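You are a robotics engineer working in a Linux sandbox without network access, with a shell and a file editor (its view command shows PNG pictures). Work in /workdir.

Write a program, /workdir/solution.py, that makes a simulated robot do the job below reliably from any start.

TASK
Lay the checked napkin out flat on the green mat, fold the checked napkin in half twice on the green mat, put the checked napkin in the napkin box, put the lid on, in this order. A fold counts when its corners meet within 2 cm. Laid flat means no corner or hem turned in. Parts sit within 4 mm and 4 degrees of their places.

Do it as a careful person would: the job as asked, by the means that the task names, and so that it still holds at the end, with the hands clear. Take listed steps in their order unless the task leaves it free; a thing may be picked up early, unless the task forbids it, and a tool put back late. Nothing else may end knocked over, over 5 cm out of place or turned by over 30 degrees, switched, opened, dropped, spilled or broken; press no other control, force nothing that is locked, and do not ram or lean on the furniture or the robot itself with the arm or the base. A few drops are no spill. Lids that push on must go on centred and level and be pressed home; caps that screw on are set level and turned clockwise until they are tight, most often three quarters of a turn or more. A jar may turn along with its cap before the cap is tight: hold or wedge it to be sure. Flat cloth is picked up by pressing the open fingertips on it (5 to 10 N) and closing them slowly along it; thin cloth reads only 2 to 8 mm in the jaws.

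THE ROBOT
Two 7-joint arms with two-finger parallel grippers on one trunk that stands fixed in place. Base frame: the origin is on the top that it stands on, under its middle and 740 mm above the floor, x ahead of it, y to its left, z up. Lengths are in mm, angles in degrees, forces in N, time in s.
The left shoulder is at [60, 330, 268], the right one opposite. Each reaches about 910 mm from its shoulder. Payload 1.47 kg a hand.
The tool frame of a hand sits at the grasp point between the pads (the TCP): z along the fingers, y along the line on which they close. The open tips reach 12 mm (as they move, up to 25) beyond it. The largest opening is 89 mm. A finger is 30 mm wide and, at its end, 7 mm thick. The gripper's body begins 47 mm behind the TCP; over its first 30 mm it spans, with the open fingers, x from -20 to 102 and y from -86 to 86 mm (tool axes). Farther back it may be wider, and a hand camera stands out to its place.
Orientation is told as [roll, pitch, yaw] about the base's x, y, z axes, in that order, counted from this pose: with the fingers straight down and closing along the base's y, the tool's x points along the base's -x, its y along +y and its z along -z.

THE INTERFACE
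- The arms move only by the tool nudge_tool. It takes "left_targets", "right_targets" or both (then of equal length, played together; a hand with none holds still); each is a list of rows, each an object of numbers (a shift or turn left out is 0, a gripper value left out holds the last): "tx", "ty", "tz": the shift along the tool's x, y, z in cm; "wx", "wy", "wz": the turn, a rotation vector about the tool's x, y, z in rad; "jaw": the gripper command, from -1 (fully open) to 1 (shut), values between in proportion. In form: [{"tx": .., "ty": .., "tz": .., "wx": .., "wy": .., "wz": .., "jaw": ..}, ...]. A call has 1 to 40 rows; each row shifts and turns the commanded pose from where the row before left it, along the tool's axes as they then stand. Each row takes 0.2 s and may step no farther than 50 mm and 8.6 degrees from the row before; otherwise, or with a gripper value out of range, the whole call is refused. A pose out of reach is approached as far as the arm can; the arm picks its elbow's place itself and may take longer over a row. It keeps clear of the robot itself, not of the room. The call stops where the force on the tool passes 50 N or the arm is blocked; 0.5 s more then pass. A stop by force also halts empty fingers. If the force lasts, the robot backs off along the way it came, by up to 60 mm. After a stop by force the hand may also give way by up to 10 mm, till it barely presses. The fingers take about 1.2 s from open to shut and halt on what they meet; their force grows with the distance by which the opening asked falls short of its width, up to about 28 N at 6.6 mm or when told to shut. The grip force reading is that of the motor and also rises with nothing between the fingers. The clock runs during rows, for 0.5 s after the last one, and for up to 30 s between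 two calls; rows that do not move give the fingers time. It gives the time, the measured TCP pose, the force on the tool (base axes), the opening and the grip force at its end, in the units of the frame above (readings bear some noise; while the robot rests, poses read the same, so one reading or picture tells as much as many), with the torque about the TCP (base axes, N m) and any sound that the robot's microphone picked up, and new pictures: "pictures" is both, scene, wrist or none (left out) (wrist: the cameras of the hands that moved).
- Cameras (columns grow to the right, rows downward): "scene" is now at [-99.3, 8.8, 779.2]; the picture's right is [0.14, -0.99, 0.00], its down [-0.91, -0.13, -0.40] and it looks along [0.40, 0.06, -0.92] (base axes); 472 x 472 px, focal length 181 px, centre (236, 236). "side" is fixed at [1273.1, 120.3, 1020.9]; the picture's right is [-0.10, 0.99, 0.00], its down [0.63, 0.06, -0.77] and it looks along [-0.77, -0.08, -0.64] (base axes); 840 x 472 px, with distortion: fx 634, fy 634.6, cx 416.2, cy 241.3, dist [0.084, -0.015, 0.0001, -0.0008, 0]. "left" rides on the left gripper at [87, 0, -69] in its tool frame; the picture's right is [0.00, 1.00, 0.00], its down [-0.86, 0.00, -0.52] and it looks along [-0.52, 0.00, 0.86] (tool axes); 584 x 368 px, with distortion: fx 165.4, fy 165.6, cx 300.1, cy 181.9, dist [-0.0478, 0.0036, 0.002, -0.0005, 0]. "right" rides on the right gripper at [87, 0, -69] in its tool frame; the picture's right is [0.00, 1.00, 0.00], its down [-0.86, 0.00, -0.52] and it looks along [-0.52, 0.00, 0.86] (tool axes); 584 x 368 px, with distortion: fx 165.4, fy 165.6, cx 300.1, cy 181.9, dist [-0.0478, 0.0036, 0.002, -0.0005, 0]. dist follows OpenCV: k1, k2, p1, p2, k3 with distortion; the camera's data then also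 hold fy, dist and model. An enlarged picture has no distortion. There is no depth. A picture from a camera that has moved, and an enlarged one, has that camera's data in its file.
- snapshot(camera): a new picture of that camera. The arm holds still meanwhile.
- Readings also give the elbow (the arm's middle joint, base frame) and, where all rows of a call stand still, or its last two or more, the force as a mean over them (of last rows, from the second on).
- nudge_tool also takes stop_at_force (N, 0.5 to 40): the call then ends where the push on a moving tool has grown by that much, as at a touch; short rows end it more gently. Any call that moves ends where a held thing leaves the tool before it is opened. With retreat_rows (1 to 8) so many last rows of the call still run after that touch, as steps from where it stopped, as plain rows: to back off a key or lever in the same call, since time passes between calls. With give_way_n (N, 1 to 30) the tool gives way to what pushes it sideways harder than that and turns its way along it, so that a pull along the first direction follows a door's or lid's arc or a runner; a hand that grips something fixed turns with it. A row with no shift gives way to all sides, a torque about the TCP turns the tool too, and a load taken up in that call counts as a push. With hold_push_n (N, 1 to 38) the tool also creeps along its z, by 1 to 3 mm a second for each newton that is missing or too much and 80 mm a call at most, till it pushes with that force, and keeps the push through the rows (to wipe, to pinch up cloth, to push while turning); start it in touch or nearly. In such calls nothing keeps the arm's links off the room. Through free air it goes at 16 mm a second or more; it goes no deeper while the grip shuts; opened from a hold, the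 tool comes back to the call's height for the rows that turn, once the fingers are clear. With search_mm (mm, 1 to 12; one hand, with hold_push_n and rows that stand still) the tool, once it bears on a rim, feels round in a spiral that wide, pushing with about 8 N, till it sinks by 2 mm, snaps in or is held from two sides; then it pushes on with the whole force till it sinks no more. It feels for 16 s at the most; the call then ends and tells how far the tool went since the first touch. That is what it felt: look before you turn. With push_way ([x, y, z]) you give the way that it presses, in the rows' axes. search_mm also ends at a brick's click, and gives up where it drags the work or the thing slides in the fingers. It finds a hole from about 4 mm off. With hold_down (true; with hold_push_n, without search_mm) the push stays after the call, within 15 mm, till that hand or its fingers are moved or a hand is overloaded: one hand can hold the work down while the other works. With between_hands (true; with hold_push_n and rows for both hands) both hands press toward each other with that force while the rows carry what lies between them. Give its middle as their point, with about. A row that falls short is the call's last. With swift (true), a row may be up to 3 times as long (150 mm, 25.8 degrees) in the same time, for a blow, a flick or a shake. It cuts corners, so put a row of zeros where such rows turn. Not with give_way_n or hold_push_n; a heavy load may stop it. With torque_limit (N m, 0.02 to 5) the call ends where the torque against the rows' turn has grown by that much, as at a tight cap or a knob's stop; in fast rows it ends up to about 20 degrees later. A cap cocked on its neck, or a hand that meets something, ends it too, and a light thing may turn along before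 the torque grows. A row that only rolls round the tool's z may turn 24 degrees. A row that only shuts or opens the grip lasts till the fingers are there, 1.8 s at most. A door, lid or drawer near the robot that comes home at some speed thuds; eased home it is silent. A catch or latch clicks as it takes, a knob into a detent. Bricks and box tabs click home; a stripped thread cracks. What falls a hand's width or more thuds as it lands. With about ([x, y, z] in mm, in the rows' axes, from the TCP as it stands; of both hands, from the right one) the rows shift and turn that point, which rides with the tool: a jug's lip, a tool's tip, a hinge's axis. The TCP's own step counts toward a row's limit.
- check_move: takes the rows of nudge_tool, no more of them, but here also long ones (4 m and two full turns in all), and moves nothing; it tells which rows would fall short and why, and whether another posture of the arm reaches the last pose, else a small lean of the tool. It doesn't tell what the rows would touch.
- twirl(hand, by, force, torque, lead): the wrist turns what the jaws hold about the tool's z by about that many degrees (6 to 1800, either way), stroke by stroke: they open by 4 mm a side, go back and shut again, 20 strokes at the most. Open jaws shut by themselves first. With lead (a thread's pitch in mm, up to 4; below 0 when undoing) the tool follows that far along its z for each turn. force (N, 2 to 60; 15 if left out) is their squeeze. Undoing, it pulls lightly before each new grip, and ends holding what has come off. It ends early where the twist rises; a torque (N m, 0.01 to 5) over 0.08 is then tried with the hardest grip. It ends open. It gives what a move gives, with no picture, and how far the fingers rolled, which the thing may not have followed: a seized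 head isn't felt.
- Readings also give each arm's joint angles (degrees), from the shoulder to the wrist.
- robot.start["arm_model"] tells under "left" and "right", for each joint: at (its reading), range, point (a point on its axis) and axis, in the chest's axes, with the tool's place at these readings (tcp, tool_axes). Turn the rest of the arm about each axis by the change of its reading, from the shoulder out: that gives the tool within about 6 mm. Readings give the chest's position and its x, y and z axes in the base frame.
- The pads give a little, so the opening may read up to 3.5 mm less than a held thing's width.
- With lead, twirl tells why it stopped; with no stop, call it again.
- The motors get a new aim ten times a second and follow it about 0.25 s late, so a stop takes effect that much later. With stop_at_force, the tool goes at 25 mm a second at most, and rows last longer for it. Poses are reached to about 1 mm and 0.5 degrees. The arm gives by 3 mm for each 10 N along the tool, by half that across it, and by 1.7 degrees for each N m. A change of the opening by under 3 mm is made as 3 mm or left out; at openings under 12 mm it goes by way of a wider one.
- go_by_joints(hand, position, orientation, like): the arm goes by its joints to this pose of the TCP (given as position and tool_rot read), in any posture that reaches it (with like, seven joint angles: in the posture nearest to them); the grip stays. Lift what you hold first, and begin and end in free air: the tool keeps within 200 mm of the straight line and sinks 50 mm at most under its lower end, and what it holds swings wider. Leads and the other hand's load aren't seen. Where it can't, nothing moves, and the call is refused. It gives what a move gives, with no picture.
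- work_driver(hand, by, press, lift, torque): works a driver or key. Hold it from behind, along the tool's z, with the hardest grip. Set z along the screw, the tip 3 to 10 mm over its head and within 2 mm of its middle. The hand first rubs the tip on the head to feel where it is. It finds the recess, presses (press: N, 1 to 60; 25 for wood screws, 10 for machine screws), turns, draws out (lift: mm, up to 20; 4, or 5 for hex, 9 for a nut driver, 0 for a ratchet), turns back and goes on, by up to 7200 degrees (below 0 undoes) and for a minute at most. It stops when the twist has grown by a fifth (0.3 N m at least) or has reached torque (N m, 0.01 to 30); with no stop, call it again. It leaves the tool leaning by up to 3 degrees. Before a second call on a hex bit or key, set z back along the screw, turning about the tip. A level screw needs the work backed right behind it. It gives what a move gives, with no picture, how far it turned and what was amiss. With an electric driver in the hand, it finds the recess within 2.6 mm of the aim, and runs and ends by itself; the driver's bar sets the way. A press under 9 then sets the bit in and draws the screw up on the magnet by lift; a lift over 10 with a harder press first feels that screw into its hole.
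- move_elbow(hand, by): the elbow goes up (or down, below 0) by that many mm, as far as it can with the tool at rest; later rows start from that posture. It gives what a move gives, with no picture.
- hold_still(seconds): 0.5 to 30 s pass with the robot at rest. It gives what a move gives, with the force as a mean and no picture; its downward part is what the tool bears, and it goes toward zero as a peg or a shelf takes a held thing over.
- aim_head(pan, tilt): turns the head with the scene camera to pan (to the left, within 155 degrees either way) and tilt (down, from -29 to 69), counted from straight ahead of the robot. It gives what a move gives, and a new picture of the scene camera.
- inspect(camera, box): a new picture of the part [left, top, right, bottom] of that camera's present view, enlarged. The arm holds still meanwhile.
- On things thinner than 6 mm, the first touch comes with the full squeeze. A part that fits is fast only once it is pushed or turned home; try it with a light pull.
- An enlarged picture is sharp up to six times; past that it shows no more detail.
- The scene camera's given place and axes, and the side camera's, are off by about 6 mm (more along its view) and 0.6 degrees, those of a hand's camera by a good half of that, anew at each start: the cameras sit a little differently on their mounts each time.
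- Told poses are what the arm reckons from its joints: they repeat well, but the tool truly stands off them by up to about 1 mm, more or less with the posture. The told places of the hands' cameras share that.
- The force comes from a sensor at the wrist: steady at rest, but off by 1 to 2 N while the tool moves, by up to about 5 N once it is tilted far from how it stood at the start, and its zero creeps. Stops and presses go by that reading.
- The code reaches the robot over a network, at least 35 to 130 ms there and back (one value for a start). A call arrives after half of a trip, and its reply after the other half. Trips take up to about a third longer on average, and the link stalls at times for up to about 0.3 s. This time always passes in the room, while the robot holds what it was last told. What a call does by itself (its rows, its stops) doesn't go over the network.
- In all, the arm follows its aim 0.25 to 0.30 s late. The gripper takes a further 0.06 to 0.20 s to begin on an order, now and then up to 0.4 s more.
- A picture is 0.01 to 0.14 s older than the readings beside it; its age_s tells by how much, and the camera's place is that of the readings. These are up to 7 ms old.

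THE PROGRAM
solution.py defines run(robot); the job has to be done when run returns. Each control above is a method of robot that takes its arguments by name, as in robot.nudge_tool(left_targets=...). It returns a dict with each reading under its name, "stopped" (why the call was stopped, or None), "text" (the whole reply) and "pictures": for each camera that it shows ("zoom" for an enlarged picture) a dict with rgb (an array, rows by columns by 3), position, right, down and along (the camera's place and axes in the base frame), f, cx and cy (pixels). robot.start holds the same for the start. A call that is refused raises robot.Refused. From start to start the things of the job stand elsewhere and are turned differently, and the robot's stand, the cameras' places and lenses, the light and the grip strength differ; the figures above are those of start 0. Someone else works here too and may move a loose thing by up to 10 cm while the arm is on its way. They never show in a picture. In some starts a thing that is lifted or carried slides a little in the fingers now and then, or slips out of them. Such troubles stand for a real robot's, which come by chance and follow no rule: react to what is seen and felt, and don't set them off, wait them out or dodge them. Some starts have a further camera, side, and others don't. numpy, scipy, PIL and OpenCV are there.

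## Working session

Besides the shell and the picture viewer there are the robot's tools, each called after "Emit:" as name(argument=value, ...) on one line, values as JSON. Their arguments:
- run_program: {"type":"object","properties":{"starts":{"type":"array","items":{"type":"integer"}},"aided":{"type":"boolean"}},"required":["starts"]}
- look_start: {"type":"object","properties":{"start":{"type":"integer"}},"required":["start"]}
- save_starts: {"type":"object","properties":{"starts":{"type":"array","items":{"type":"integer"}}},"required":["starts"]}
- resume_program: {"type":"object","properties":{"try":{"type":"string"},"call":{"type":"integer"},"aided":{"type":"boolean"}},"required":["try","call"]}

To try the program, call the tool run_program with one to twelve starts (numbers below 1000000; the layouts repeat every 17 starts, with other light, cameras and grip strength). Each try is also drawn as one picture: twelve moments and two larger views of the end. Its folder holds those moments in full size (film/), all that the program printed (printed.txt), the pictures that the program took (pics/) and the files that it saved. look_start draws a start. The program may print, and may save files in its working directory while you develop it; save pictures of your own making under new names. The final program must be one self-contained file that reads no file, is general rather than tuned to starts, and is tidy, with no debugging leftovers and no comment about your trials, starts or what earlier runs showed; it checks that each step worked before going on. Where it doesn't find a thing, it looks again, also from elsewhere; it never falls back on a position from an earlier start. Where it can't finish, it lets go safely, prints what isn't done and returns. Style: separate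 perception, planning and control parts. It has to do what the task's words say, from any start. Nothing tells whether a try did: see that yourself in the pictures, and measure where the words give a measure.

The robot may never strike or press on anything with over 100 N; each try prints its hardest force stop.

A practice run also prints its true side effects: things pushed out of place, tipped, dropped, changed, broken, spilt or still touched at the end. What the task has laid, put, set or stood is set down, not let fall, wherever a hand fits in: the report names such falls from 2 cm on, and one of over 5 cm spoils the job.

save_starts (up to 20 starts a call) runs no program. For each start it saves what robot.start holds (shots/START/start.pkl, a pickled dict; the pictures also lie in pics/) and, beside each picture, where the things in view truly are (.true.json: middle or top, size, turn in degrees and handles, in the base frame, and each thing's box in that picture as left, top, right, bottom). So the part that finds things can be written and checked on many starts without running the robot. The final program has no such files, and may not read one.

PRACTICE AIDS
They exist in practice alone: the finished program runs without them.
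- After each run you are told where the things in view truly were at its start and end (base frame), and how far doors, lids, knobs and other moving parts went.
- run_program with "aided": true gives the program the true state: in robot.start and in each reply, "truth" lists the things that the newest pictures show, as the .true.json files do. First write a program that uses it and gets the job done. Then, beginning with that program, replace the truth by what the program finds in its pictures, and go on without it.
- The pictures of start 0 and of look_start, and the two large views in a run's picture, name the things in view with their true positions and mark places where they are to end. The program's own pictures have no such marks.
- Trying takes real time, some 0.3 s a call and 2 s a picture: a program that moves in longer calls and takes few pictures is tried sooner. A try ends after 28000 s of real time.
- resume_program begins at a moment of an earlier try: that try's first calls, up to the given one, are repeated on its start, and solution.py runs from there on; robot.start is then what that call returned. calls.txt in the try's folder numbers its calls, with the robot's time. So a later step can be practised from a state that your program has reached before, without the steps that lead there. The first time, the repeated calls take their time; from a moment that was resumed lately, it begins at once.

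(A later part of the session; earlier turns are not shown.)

View /workdir/v/side0.png

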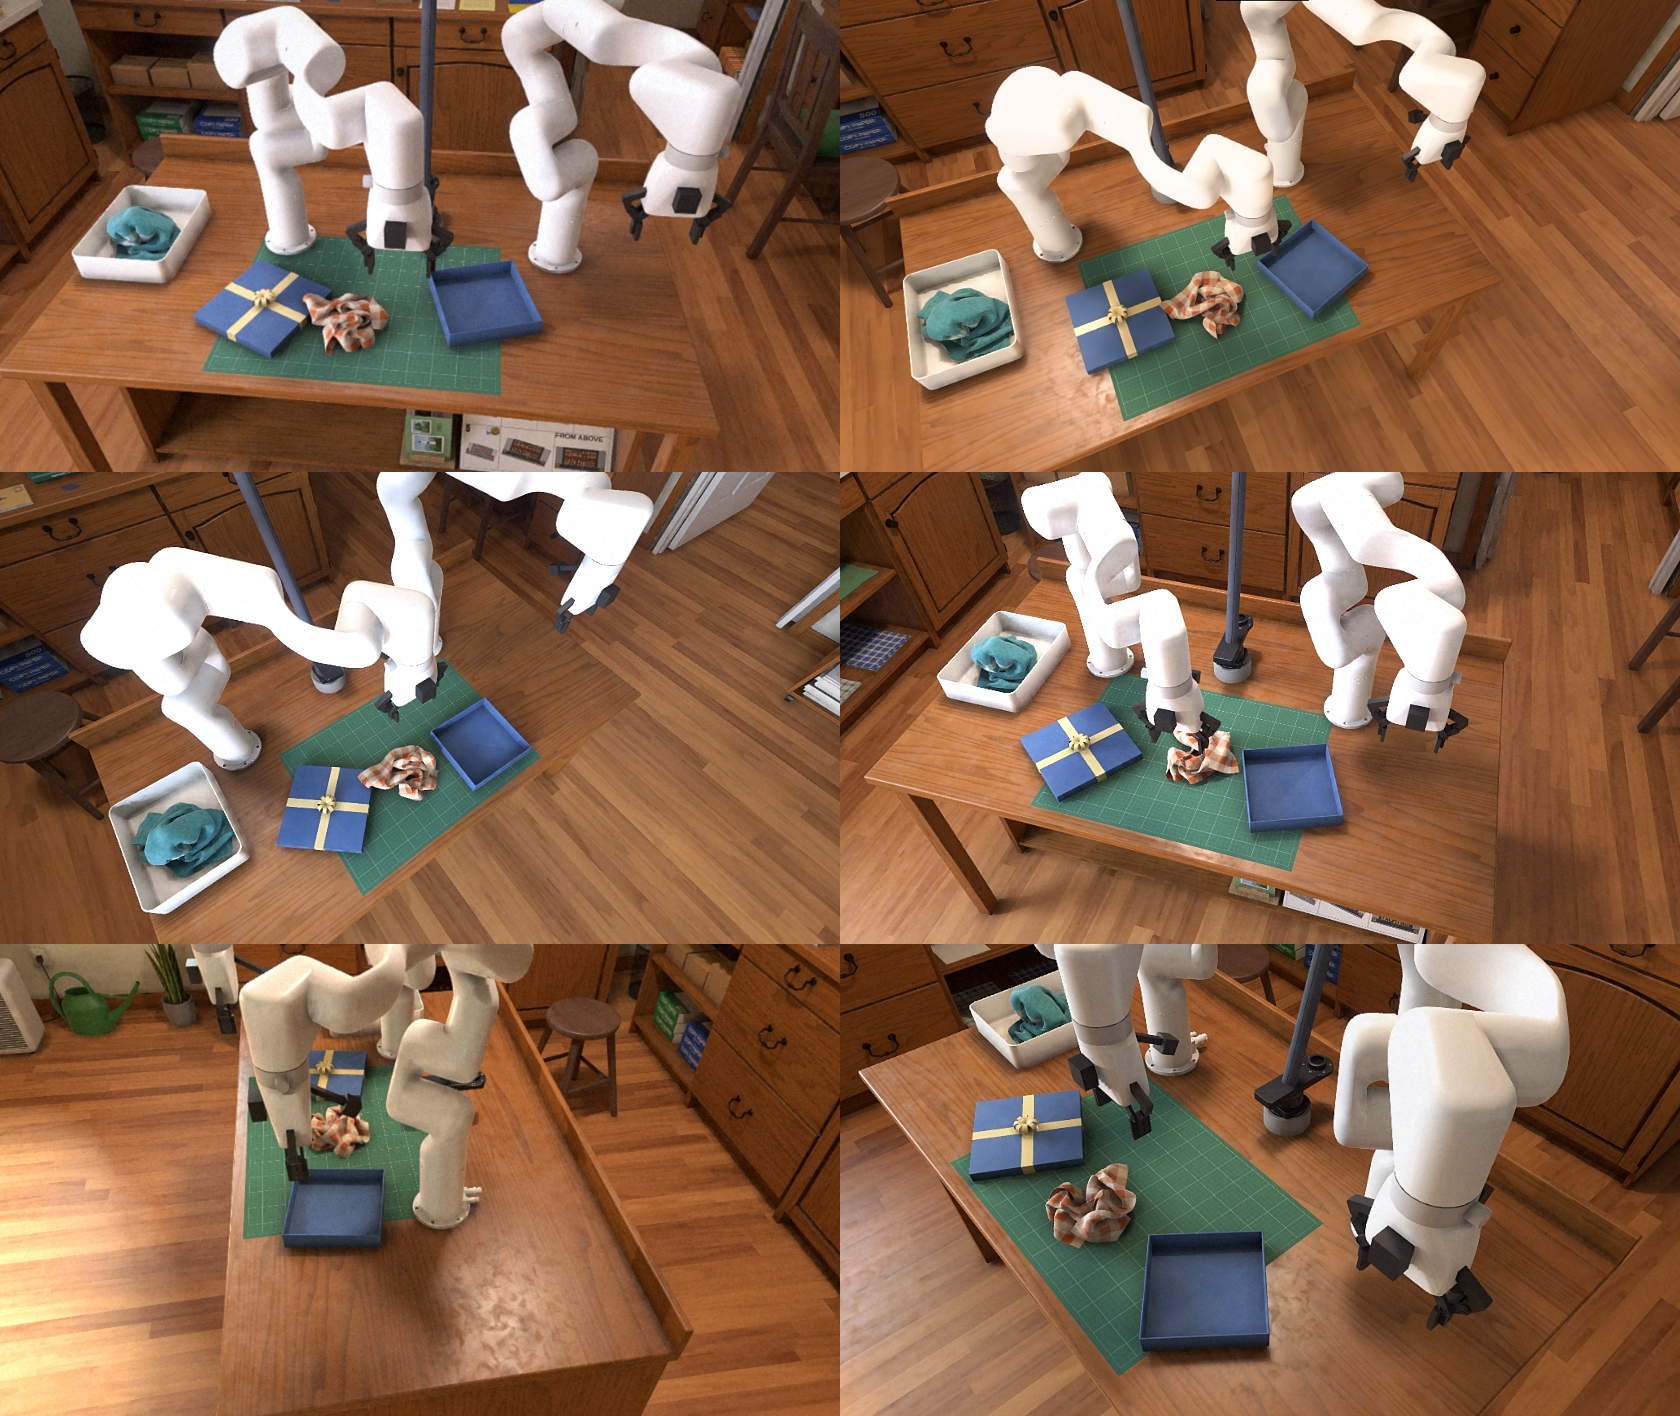

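View /workdir/v/side1.png

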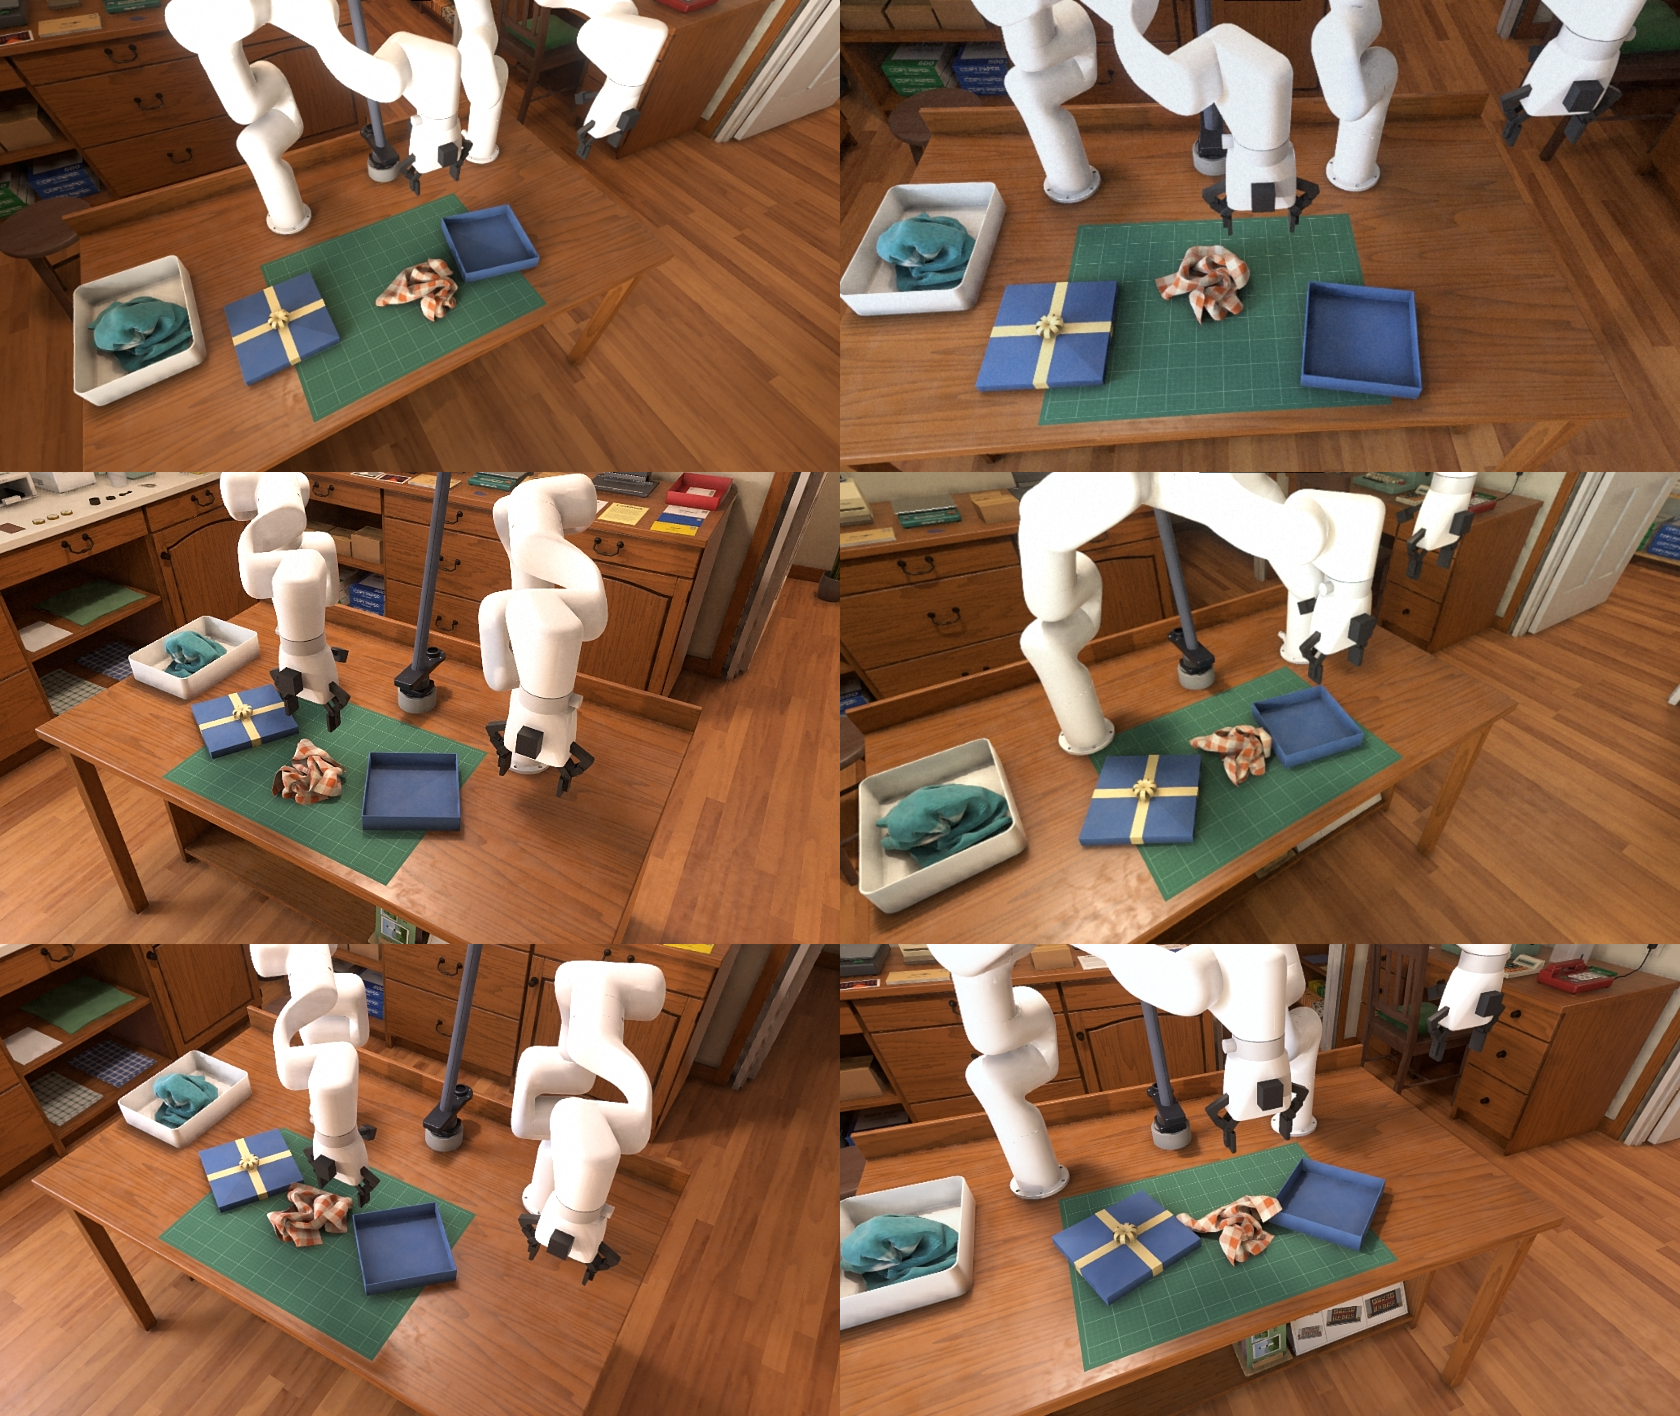

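View /workdir/v/side2.png

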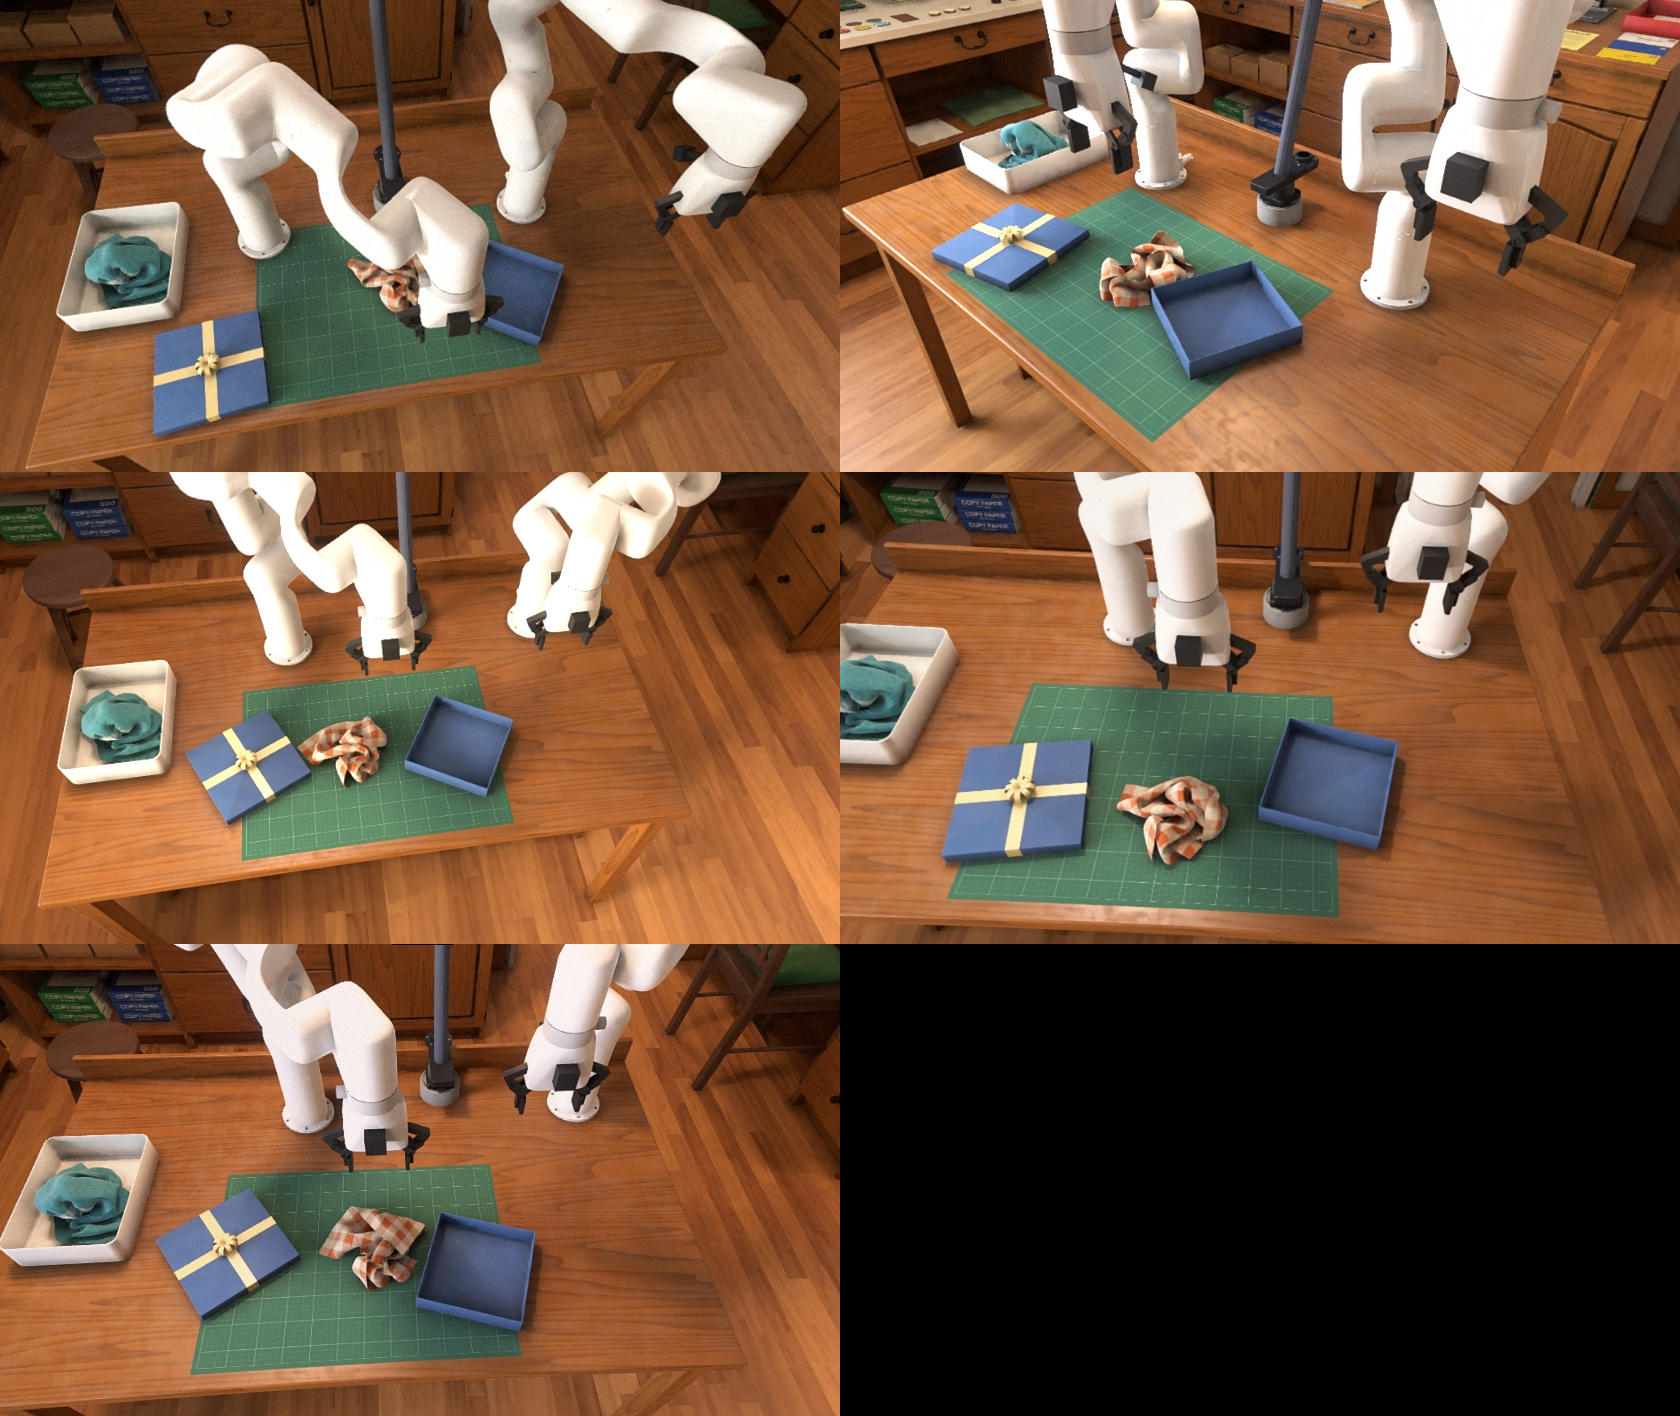

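```bash
mkdir -p /workdir/dev; cd /workdir; cat > dev/base.py <<'EOF'
import time, pickle, json
import numpy as np, cv2
from scipy.spatial.transform import Rotation as Rot, Slerp
R0=np.diag([-1.,1.,-1.])
def rpy2R(r): return Rot.from_euler('xyz',r,degrees=True).as_matrix()@R0
def R2rpy(R): return Rot.from_matrix(R@R0).as_euler('xyz',degrees=True)
def down(yaw=0,pitch=0,roll=0): return rpy2R([roll,pitch,yaw])
def jawv(mm): return float(np.clip(1-2*mm/89.,-1,1))
class Bot:
    def __init__(s,robot):
        s.r=robot; s.st=dict(robot.start); s.t0=time.time(); s.n=0
    def up(s,d,tag=''):
        s.st.update({k:v for k,v in d.items() if k!='pictures'}); s.n+=1
        print(f"[{s.n} {time.time()-s.t0:.0f}s clk {s.st['clock']}] {tag}", *[f"{h[0]}:{s.st[h+'_position']} {s.st[h+'_tool_rot']} F{s.st[h+'_force']} o{s.st[h+'_opening']} g{s.st[h+'_gripper_force']}" for h in('left','right')], d.get('stopped') or '')
        return d
    def pos(s,h): return np.array(s.st[h+'_position'],float)
    def rot(s,h): return rpy2R(s.st[h+'_tool_rot'])
    def rows(s,h,poses):
        p,R=s.pos(h),s.rot(h); out=[]
        for q,Q,j in poses:
            t=R.T@(q-p)/10; w=Rot.from_matrix(R.T@Q).as_rotvec()
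            row=dict(tx=t[0],ty=t[1],tz=t[2],wx=w[0],wy=w[1],wz=w[2])
            row={k:float(v) for k,v in row.items()}
            if j is not None: row['jaw']=jawv(j)
            out.append(row); p,R=q,Q
        return out
    def move(s,step=40,ang=8,n=None,tag='',kw=None,**hands):
        # hands: name=(pos,R,jaw) or list of them
        hands={h:(v if isinstance(v,list) else [v]) for h,v in hands.items()}
        K=len(next(iter(hands.values()))); cur={h:(s.pos(h),s.rot(h)) for h in hands}; poses={h:[] for h in hands}
        for k in range(K):
            m=n or 1; tg={}
            for h in hands:
                q,Q,j=(list(hands[h][k])+[None,None])[:3]
                q=cur[h][0] if q is None else np.array(q,float); Q=cur[h][1] if Q is None else Q
                tg[h]=(q,Q,j)
                m=max(m,int(np.ceil(np.linalg.norm(q-cur[h][0])/step)),int(np.ceil(np.degrees(Rot.from_matrix(cur[h][1].T@Q).magnitude())/ang)))
            for h in hands:
                q,Q,j=tg[h]; p,R=cur[h]; w=Rot.from_matrix(R.T@Q).as_rotvec()
                for i in range(1,m+1):
                    poses[h].append((p+(q-p)*i/m,R@Rot.from_rotvec(w*i/m).as_matrix(),j))
                cur[h]=(q,Q)
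        N=len(next(iter(poses.values())))
        for a in range(0,N,40):
            args={h+'_targets':s.rows(h,poses[h][a:a+40]) for h in hands}
            d=s.up(s.r.nudge_tool(**args,**(kw or {})),tag)
            if d['stopped']: break
        return d
    def raw(s,tag='',**kw): return s.up(s.r.nudge_tool(**kw),tag)
    def truth(s):
        for t in s.st.get('truth',[]) if isinstance(s.st.get('truth',[]),list) else s.st['truth'].get('things',[]):
            print('   T',t)
EOF
cat > solution.py <<'EOF'
import sys,os
print(os.getcwd(), os.listdir('.'))
EOF
cat dev/base.py >> solution.py
cat >> solution.py <<'EOF'
def run(robot):
    b=Bot(robot)
    print(robot.start['truth'])
    nap=[t for t in robot.start['truth'] if t['name']=='checked napkin'][0]
    c=np.array(nap['centre'])
    b.move(right=([c[0]-20,c[1],160],down()),left=([330,480,330],down()))
    d=b.up(robot.snapshot(camera='right'))
    d=b.up(robot.inspect(camera='right',box=[200,20,400,220])); print(d['text']); print({k:v for k,v in d['pictures']['zoom'].items() if k!='rgb'},d['pictures']['zoom']['rgb'].shape)
    d=b.up(robot.inspect(camera='right',box=[270,90,330,150])); print({k:v for k,v in d['pictures']['zoom'].items() if k!='rgb'},d['pictures']['zoom']['rgb'].shape)
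    b.move(right=([c[0],c[1],90],down(),50))
    b.move(right=([c[0],c[1],30],down(),50),step=15)
    b.raw(right_targets=[dict(jaw=1)])
    b.move(right=([c[0],c[1],420],down()))
    d=b.up(robot.snapshot(camera='side')); b.truth()
    d=b.up(robot.aim_head(pan=0,tilt=50)); b.truth()
    d=b.up(robot.inspect(camera='scene',box=[156,156,316,316])); print({k:v for k,v in d['pictures']['zoom'].items() if k!='rgb'},d['pictures']['zoom']['rgb'].shape)
    d=b.up(robot.hold_still(seconds=3)); print(d['text'])
EOF
```

```text
(no output)
```

Emit:
run_program(starts=[7], aided=true)

```text
start 7: the program ran to its end; ended at 15 s after 12 calls; force stops 0; side effects: gift napkin is still touched; picture: runs/002_start7/film.png
truly, at the start (base frame, mm): checked napkin middle [375.0, -5.0, 21.0], its own corners [[469.0, -28.0, 4.0], [386.0, 41.0, 1.0], [404.0, 44.0, 28.0], [352.0, -124.0, 5.0]], 22% lying open; green mat top [415.0, 0.0, 0.0], turned 90.0 degrees; napkin box top [516.0, 263.0, 4.0], turned -10.0 degrees; napkin box middle [516.0, 263.0, 20.0], turned -10.0 degrees; bow lid middle [467.0, -303.0, 22.0], turned 89.0 degrees
truly, at the end (base frame, mm): checked napkin middle [375.0, -4.0, 369.0], its own corners [[461.0, -18.0, 390.0], [395.0, 9.0, 234.0], [405.0, 16.0, 353.0], [379.0, -53.0, 291.0]], 13% lying open; green mat top [415.0, 0.0, 0.0], turned 90.0 degrees; napkin box top [516.0, 263.0, 4.0], turned -10.0 degrees; napkin box middle [516.0, 263.0, 20.0], turned -10.0 degrees; bow lid middle [467.0, -303.0, 22.0], turned 89.0 degrees
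63.0, 20.0], 'size': [202.0, 202.0, 40.0], 'yaw': -10.0, 'tilt': 0, 'foot_top_z': [0.0, 40.0]}
   T {'name': 'bow lid', 'centre': [467.0, -303.0, 22.0], 'size': [212.0, 212.0, 44.0], 'yaw': 89.0, 'tilt': 0, 'foot_top_z': [0.0, 44.0]}
[10 55s clk 11.4]  l:[330.2, 480.4, 330.0] [0.0, 0.0, -0.1] F[0.0, 0.3, 0.1] o88.7 g0.1 r:[376.0, -3.1, 419.2] [-0.2, 0.2, 0.4] F[0.0, 0.1, 0.1] o3.6 g24.8 
   T {'name': 'checked napkin', 'centre': [375.0, -4.0, 369.0], 'corners': [[456.0, 12.0, 362.0], [322.0, 39.0, 399.0], [293.0, -31.0, 357.0], [450.0, -34.0, 377.0]], 'top_z': 430.0, 'own_corners': [[461.0, -18.0, 390.0], [395.0, 10.0, 234.0], [405.0, 16.0, 353.0], [379.0, -53.0, 291.0]], 'lies_open': 0.13}
   T {'name': 'green mat', 'top': [415.0, 0.0, 0.0], 'size': [600.0, 450.0], 'yaw': 90.0}
   T {'name': 'napkin box', 'top': [516.0, 263.0, 4.0], 'size': [196.0, 196.0], 'yaw': -10.0}
   T {'name': 'napkin box', 'centre': [516.0, 263.0, 20.0], 'size': [202.0, 202.0, 40.0], 'yaw': -10.0, 'tilt': 0, 'foot_top_z': [0.0, 40.0]}
   T {'name': 'bow lid', 'centre': [467.0, -303.0, 22.0], 'size': [212.0, 212.0, 44.0], 'yaw': 89.0, 'tilt': 0, 'foot_top_z': [0.0, 44.0]}
[11 56s clk 11.4]  l:[330.2, 480.4, 330.0] [0.0, 0.0, -0.1] F[0.0, 0.3, 0.1] o88.7 g0.1 r:[376.0, -3.1, 419.2] [-0.2, 0.2, 0.4] F[0.0, 0.1, 0.1] o3.6 g24.8 
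{'position': array([-79.3,  -0. , 799.6]), 'right': array([ 3.e-04, -1.e+00,  0.e+00]), 'down': array([-7.662e-01, -2.000e-04, -6.426e-01]), 'along': array([ 6.426e-01,  2.000e-04, -7.662e-01]), 'f': 613.0, 'cx': 236.0, 'cy': 236.0, 'age_s': 0.022} (472, 472, 3)
[12 67s clk 15.1]  l:[330.2, 480.4, 330.0] [0.0, 0.0, -0.1] F[0.0, 0.3, 0.2] o88.7 g0.0 r:[376.1, -3.1, 419.2] [-0.2, 0.2, 0.4] F[-0.1, 0.0, 0.0] o3.6 g24.6 
clock: 15.1
left_position: [330.2, 480.4, 330.0]
left_tool_rot: [0.0, 0.0, -0.1]
left_force: [0.0, 0.3, 0.2]
left_mean force: [-0.05, 0.24, 0.12]
left_moment: [-0.03, 0.0, 0.0]
left_opening: 88.7
left_gripper_force: 0.0
left_joint angles: [-50.2, -34.7, 15.2, 130.0, 8.7, 83.8, 141.4]
left_elbow: [-9.1, 225.0, 538.0]
right_position: [376.1, -3.1, 419.2]
right_tool_rot: [-0.2, 0.2, 0.4]
right_force: [-0.1, 0.0, 0.0]
right_mean force: [-0.13, 0.18, 0.0]
right_moment: [0.0, -0.01, 0.0]
right_opening: 3.6
right_gripper_force: 24.6
right_joint angles: [37.4, -1.5, 8.4, 87.0, 0.2, 94.8, -134.6]
right_elbow: [90.0, -297.0, 562.0]
chest position: [0.1, -0.1, 268.1]
chest axes: [[1.0, 0.0, 0.0], [0.0, 1.0, 0.0], [0.0, 0.0, 1.0]]
head pan, tilt: [0.0, 50.0]
```

```bash
cd /workdir; ls -R runs/002_start7 | head -60; cat runs/002_start7/calls.txt; grep -v '   T' runs/002_start7/printed.txt | cut -c1-400 | head -60
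```

```text
runs/002_start7:
calls.txt
film
film.png
pics
printed.txt
solution.py

runs/002_start7/film:
00_0s.png
01_0s.png
02_7s.png
03_7s.png
04_7s.png
05_7s.png
06_11s.png
07_11s.png
08_11s.png
09_11s.png
10_15s.png
11_15s.png

runs/002_start7/pics:
000_left.json
000_left.png
000_right.json
000_right.png
000_scene.json
000_scene.png
000_side.json
000_side.png
002_right.json
002_right.png
003_zoom.json
003_zoom.png
004_zoom.json
004_zoom.png
010_side.json
010_side.png
011_scene.json
011_scene.png
012_zoom.json
012_zoom.png
1 1.7 s nudge_tool
2 1.8 s snapshot
3 1.9 s inspect
4 2.0 s inspect
5 3.0 s nudge_tool
6 4.6 s nudge_tool
7 7.3 s nudge_tool
8 10.0 s nudge_tool
9 10.1 s snapshot
10 11.4 s aim_head
11 11.5 s inspect
12 15.1 s hold_still
/workdir/runs/002_start7 ['.link', 'solution.py', 'printed.txt', 'pics']
[{'name': 'checked napkin', 'centre': [375.0, -5.0, 21.0], 'corners': [[469.0, -28.0, 4.0], [350.0, 68.0, 15.0], [282.0, -29.0, 19.0], [352.0, -124.0, 5.0]], 'top_z': 58.0, 'own_corners': [[469.0, -28.0, 4.0], [386.0, 41.0, 1.0], [404.0, 44.0, 28.0], [352.0, -124.0, 5.0]], 'lies_open': 0.22}, {'name': 'green mat', 'top': [415.0, 0.0, 0.0], 'size': [600.0, 450.0], 'yaw': 90.0}, {'name': 'napkin box
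[1 2s clk 1.7]  l:[330.2, 479.9, 330.0] [0.0, 0.0, -0.1] F[0.1, 0.3, 0.0] o88.7 g0.0 r:[354.9, -4.7, 160.1] [0.0, -0.1, 0.1] F[0.0, 0.2, 0.5] o88.7 g0.1 
[2 4s clk 1.7]  l:[330.2, 479.9, 330.0] [0.0, 0.0, -0.1] F[0.1, 0.3, 0.0] o88.7 g0.0 r:[354.9, -4.7, 160.1] [0.0, -0.1, 0.1] F[0.0, 0.2, 0.5] o88.7 g0.1 
[3 5s clk 1.7]  l:[330.2, 479.9, 330.0] [0.0, 0.0, -0.1] F[0.1, 0.3, 0.0] o88.7 g0.0 r:[354.9, -4.7, 160.1] [0.0, -0.1, 0.1] F[0.0, 0.2, 0.5] o88.7 g0.1 
1.75 times; it has an f, cx and cy of its own
{'position': array([267.9,  -4.8, 229.4]), 'right': array([-0.0022,  1.    , -0.0013]), 'down': array([0.8556, 0.0026, 0.5176]), 'along': array([ 5.176e-01,  1.000e-04, -8.556e-01]), 'f': 289.0, 'cx': 291.7, 'cy': 304.7, 'age_s': 0.038} (372, 584, 3)
[4 6s clk 1.7]  l:[330.2, 479.9, 330.0] [0.0, 0.0, -0.1] F[0.1, 0.3, 0.0] o88.7 g0.0 r:[354.9, -4.7, 160.1] [0.0, -0.1, 0.1] F[0.0, 0.2, 0.5] o88.7 g0.1 
{'position': array([268. ,  -4.8, 229.5]), 'right': array([-0.0022,  1.    , -0.0013]), 'down': array([0.8557, 0.0026, 0.5175]), 'along': array([ 5.175e-01,  1.000e-04, -8.557e-01]), 'f': 997.5, 'cx': 292.2, 'cy': 565.1, 'age_s': 0.047} (372, 584, 3)
[5 7s clk 3.0]  l:[330.2, 480.3, 330.0] [0.0, 0.0, -0.1] F[-0.2, 0.1, 0.1] o88.7 g0.1 r:[375.2, -5.1, 89.7] [-0.1, 0.1, 0.1] F[0.1, 0.3, 0.3] o50.0 g0.2 
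[6 16s clk 4.6]  l:[330.2, 480.3, 330.0] [0.0, 0.0, -0.1] F[-0.1, 0.1, 0.1] o88.7 g0.1 r:[374.6, -4.9, 30.2] [0.1, -0.2, -0.4] F[0.1, 0.7, 2.2] o50.0 g1.0 
[7 30s clk 7.3]  l:[330.2, 480.3, 330.0] [0.0, 0.0, -0.1] F[-0.1, 0.2, 0.1] o88.7 g0.1 r:[374.6, -4.9, 30.5] [0.4, -0.2, -0.5] F[-0.6, -0.5, 3.4] o4.0 g24.7 
[8 47s clk 10.0]  l:[330.2, 480.3, 330.1] [0.0, 0.0, -0.1] F[-0.1, 0.3, 0.1] o88.7 g0.1 r:[376.8, -3.3, 419.6] [-0.2, 0.1, 0.2] F[0.0, 0.4, 0.1] o3.6 g24.7 
[9 49s clk 10.0]  l:[330.2, 480.3, 330.1] [0.0, 0.0, -0.1] F[-0.1, 0.3, 0.1] o88.7 g0.1 r:[376.8, -3.3, 419.6] [-0.2, 0.1, 0.2] F[0.0, 0.4, 0.1] o3.6 g24.7 
[10 55s clk 11.4]  l:[330.2, 480.4, 330.0] [0.0, 0.0, -0.1] F[0.0, 0.3, 0.1] o88.7 g0.1 r:[376.0, -3.1, 419.2] [-0.2, 0.2, 0.4] F[0.0, 0.1, 0.1] o3.6 g24.8 
[11 56s clk 11.4]  l:[330.2, 480.4, 330.0] [0.0, 0.0, -0.1] F[0.0, 0.3, 0.1] o88.7 g0.1 r:[376.0, -3.1, 419.2] [-0.2, 0.2, 0.4] F[0.0, 0.1, 0.1] o3.6 g24.8 
{'position': array([-79.3,  -0. , 799.6]), 'right': array([ 3.e-04, -1.e+00,  0.e+00]), 'down': array([-7.662e-01, -2.000e-04, -6.426e-01]), 'along': array([ 6.426e-01,  2.000e-04, -7.662e-01]), 'f': 613.0, 'cx': 236.0, 'cy': 236.0, 'age_s': 0.022} (472, 472, 3)
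[12 67s clk 15.1]  l:[330.2, 480.4, 330.0] [0.0, 0.0, -0.1] F[0.0, 0.3, 0.2] o88.7 g0.0 r:[376.1, -3.1, 419.2] [-0.2, 0.2, 0.4] F[-0.1, 0.0, 0.0] o3.6 g24.6 
clock: 15.1
left_position: [330.2, 480.4, 330.0]
left_tool_rot: [0.0, 0.0, -0.1]
left_force: [0.0, 0.3, 0.2]
left_mean force: [-0.05, 0.24, 0.12]
left_moment: [-0.03, 0.0, 0.0]
left_opening: 88.7
left_gripper_force: 0.0
left_joint angles: [-50.2, -34.7, 15.2, 130.0, 8.7, 83.8, 141.4]
left_elbow: [-9.1, 225.0, 538.0]
right_position: [376.1, -3.1, 419.2]
right_tool_rot: [-0.2, 0.2, 0.4]
right_force: [-0.1, 0.0, 0.0]
right_mean force: [-0.13, 0.18, 0.0]
right_moment: [0.0, -0.01, 0.0]
right_opening: 3.6
right_gripper_force: 24.6
right_joint angles: [37.4, -1.5, 8.4, 87.0, 0.2, 94.8, -134.6]
right_elbow: [90.0, -297.0, 562.0]
chest position: [0.1, -0.1, 268.1]
chest axes: [[1.0, 0.0, 0.0], [0.0, 1.0, 0.0], [0.0, 0.0, 1.0]]
head pan, tilt: [0.0, 50.0]
```

View /workdir/runs/002_start7/film.png

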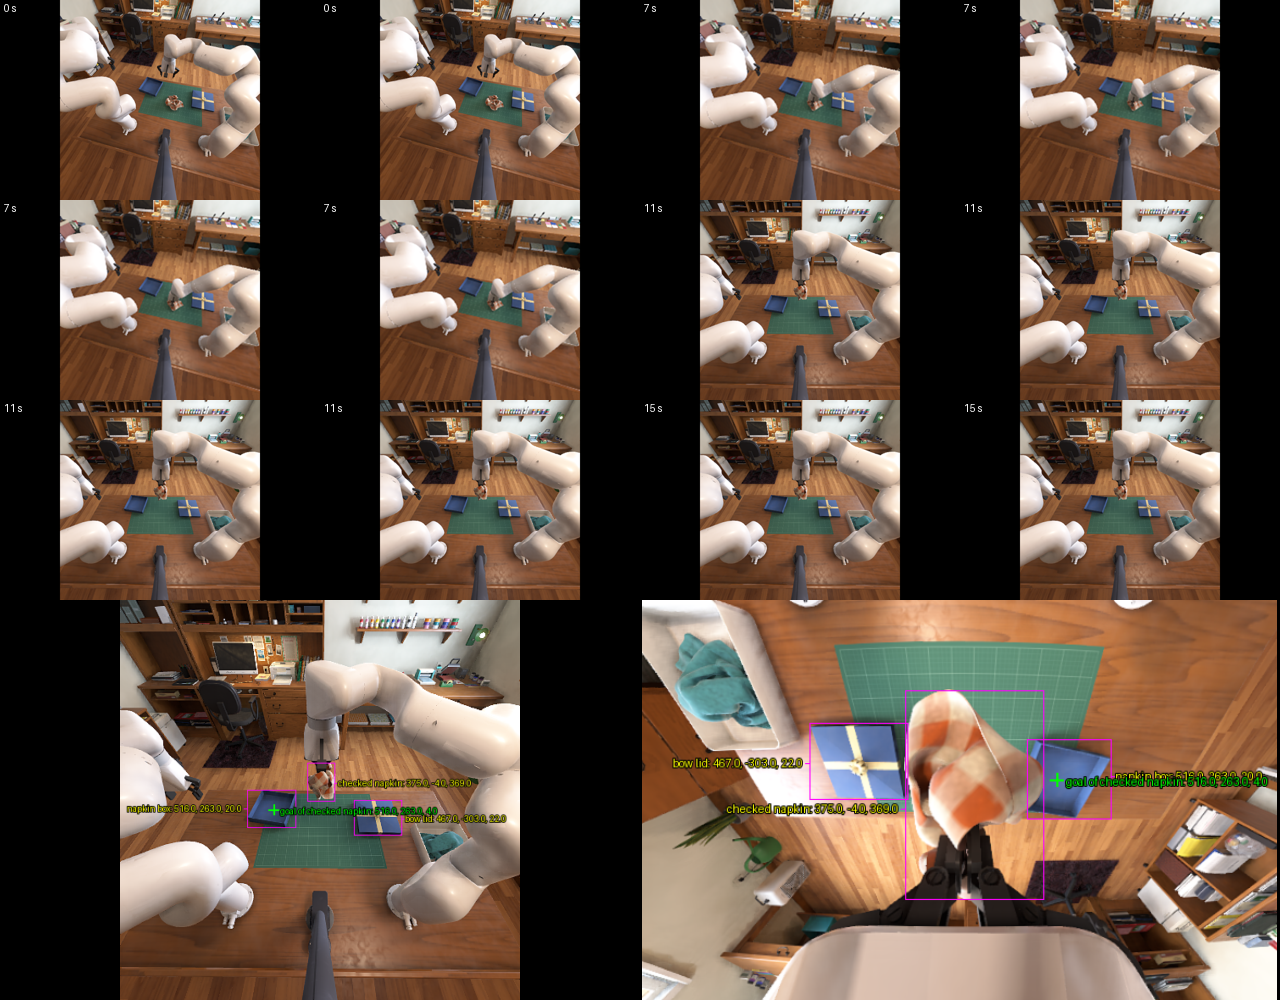

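```bash
cd /workdir; cat > dev/mont.py <<'EOF'
import sys,cv2,numpy as np,os
def mont(files,out,cols=3,W=560,labels=True):
    ims=[]
    for f in files:
        im=cv2.imread(f) if isinstance(f,str) else f
        s=W/im.shape[1]; im=cv2.resize(im,None,fx=s,fy=s,interpolation=cv2.INTER_AREA if s<1 else cv2.INTER_CUBIC)
        im=im[:,:W]
        if im.shape[1]<W: im=np.pad(im,((0,0),(0,W-im.shape[1]),(0,0)))
        if labels and isinstance(f,str):
            t='/'.join(f.split('/')[-3::2]) if '/pics/' in f else os.path.basename(f)
            cv2.putText(im,t,(3,14),0,0.45,(0,0,0),3); cv2.putText(im,t,(3,14),0,0.45,(0,255,255),1)
        ims.append(im)
    rows=[]
    for i in range(0,len(ims),cols):
        r=ims[i:i+cols]; H=max(x.shape[0] for x in r)
        r=[np.pad(x,((0,H-x.shape[0]),(0,0),(0,0))) for x in r]
        while len(r)<cols: r.append(np.zeros((H,W,3),np.uint8))
        rows.append(np.hstack(r))
    cv2.imwrite(out,np.vstack(rows))
if __name__=='__main__':
    mont(sys.argv[4:],sys.argv[1],int(sys.argv[2]),int(sys.argv[3]))
EOF
P=runs/002_start7/pics; python3 dev/mont.py v/m.png 3 584 $P/002_right.png $P/003_zoom.png $P/004_zoom.png $P/010_side.png $P/012_zoom.png; cat $P/003_zoom.json
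```

```text
{"position": [267.9, -4.8, 229.4], "right": [-0.0022, 1.0, -0.0013], "down": [0.8556, 0.0026, 0.5176], "along": [0.5176, 0.0001, -0.8556], "f": 289.0, "cx": 291.7, "cy": 304.7, "age_s": 0.038}
```

View /workdir/v/m.png

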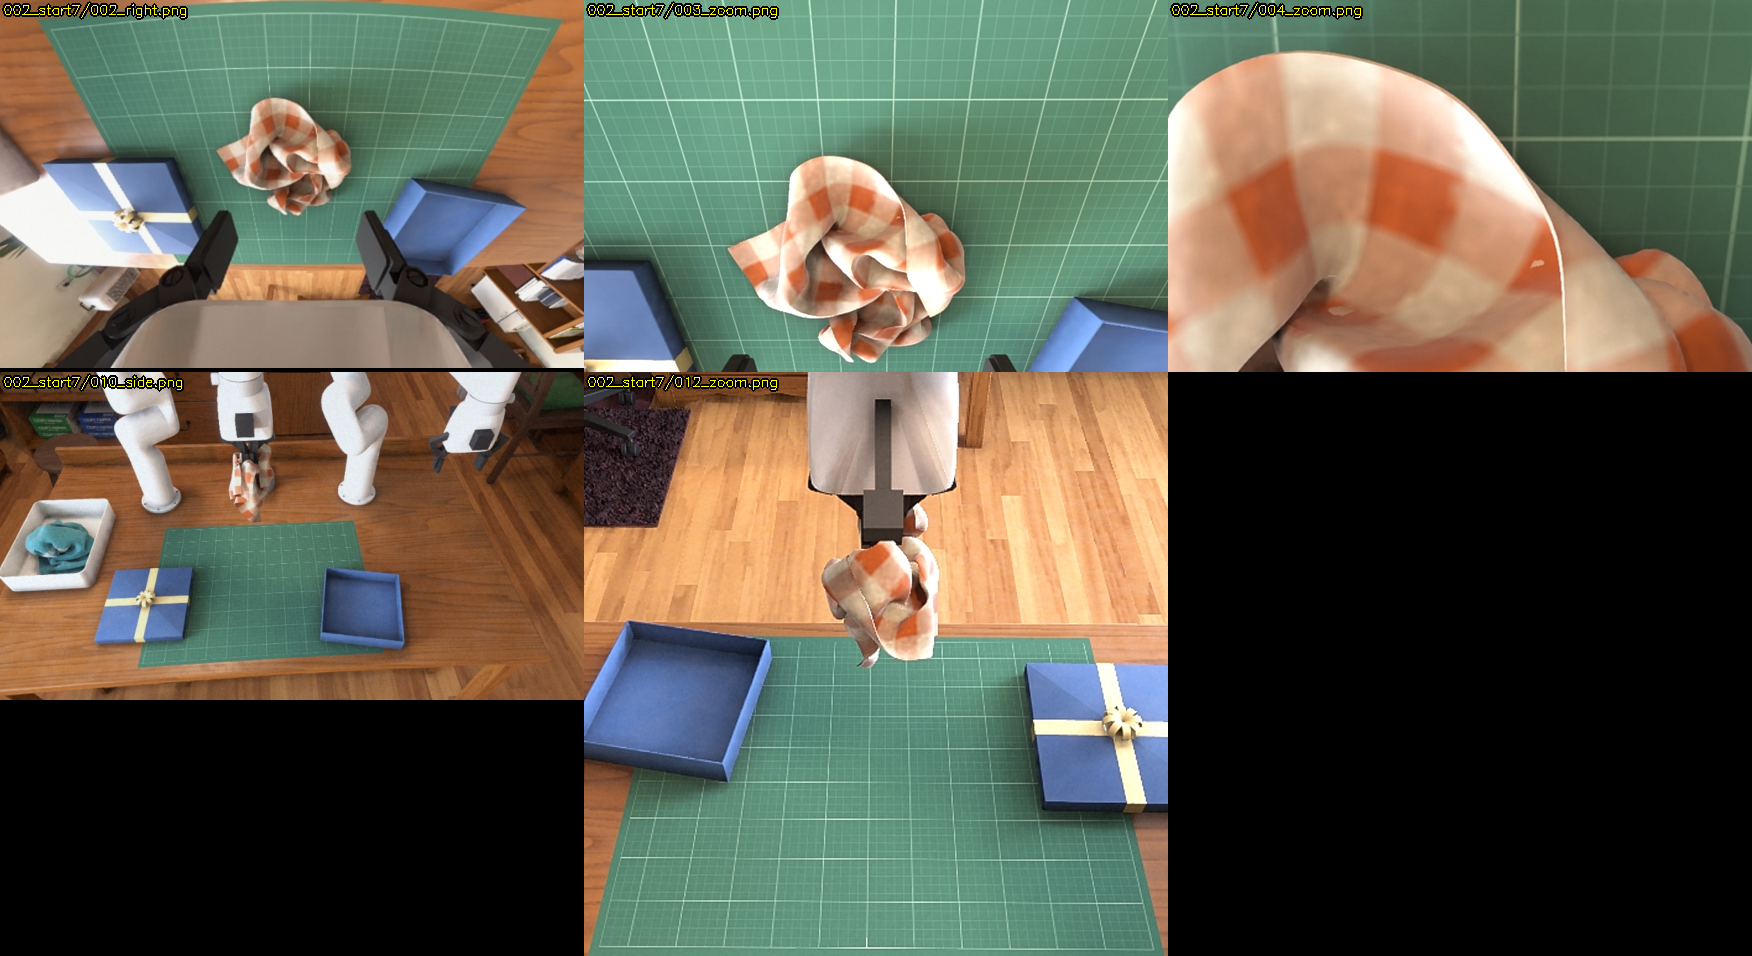

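```bash
cd /workdir; cat >> dev/base.py <<'EOF'
    def thing(s,name): return [t for t in s.st['truth'] if t['name']==name and 'centre' in t][0]
    def corners(s):
        t=s.thing('checked napkin'); print('   corners',t['own_corners'],t['lies_open'],'top',t['top_z']); return np.array(t['own_corners'])
EOF
cp dev/base.py solution.py
cat >> solution.py <<'EOF'
def run(robot):
    b=Bot(robot)
    C=b.corners(); c=np.array(b.thing('checked napkin')['centre'])
    b.move(left=([330,480,330],down()))
    mat=[t for t in robot.start['truth'] if t['name']=='green mat'][0]['top']
    if abs(mat[0]-415)<1 and abs(mat[1])<1:
        b.move(right=([230,-100,100],down()))
        for o in (89,60,40,20,0):
            b.move(right=[([230,-100,34],down(),o)]*6)
            b.raw(right_targets=[dict(tz=0.2)]*14,stop_at_force=3,tag=f'touch {o}')
            b.move(right=([230,-100,34],down(),o))
        b.move(right=([230,-100,150],down()))
    k=0
    d=c[:2]-C[k][:2]; d/=np.linalg.norm(d)
    yaw=np.degrees(np.arctan2(d[1],d[0])); yaw=(yaw+90)%180-90
    g=C[k][:2]+d*18
    b.move(right=([g[0],g[1],110],down(yaw),50))
    b.move(right=([g[0],g[1],30],down(yaw),50),step=25)
    b.raw(right_targets=[dict()]*3,hold_push_n=5)
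    b.raw(right_targets=[dict(jaw=jawv(o)) for o in (42,34,26,18,10,0,0,0)],hold_push_n=5,pictures='wrist')
    b.move(right=[([g[0],g[1],200],down(yaw)),([420,0,540],down(0))])
    b.up(robot.aim_head(pan=0,tilt=45)); b.corners()
    b.up(robot.inspect(camera='scene',box=[136,136,336,336])); b.corners()
    b.up(robot.snapshot(camera='side'))
    b.move(left=([420,330,250],rpy2R([-60,0,0])),kw=dict(pictures='wrist')); b.corners()
    b.move(right=([420,0,540],down(90)),kw=dict(pictures='wrist')); b.corners()
    b.up(robot.snapshot(camera='side'))
EOF
```

```text
(no output)
```

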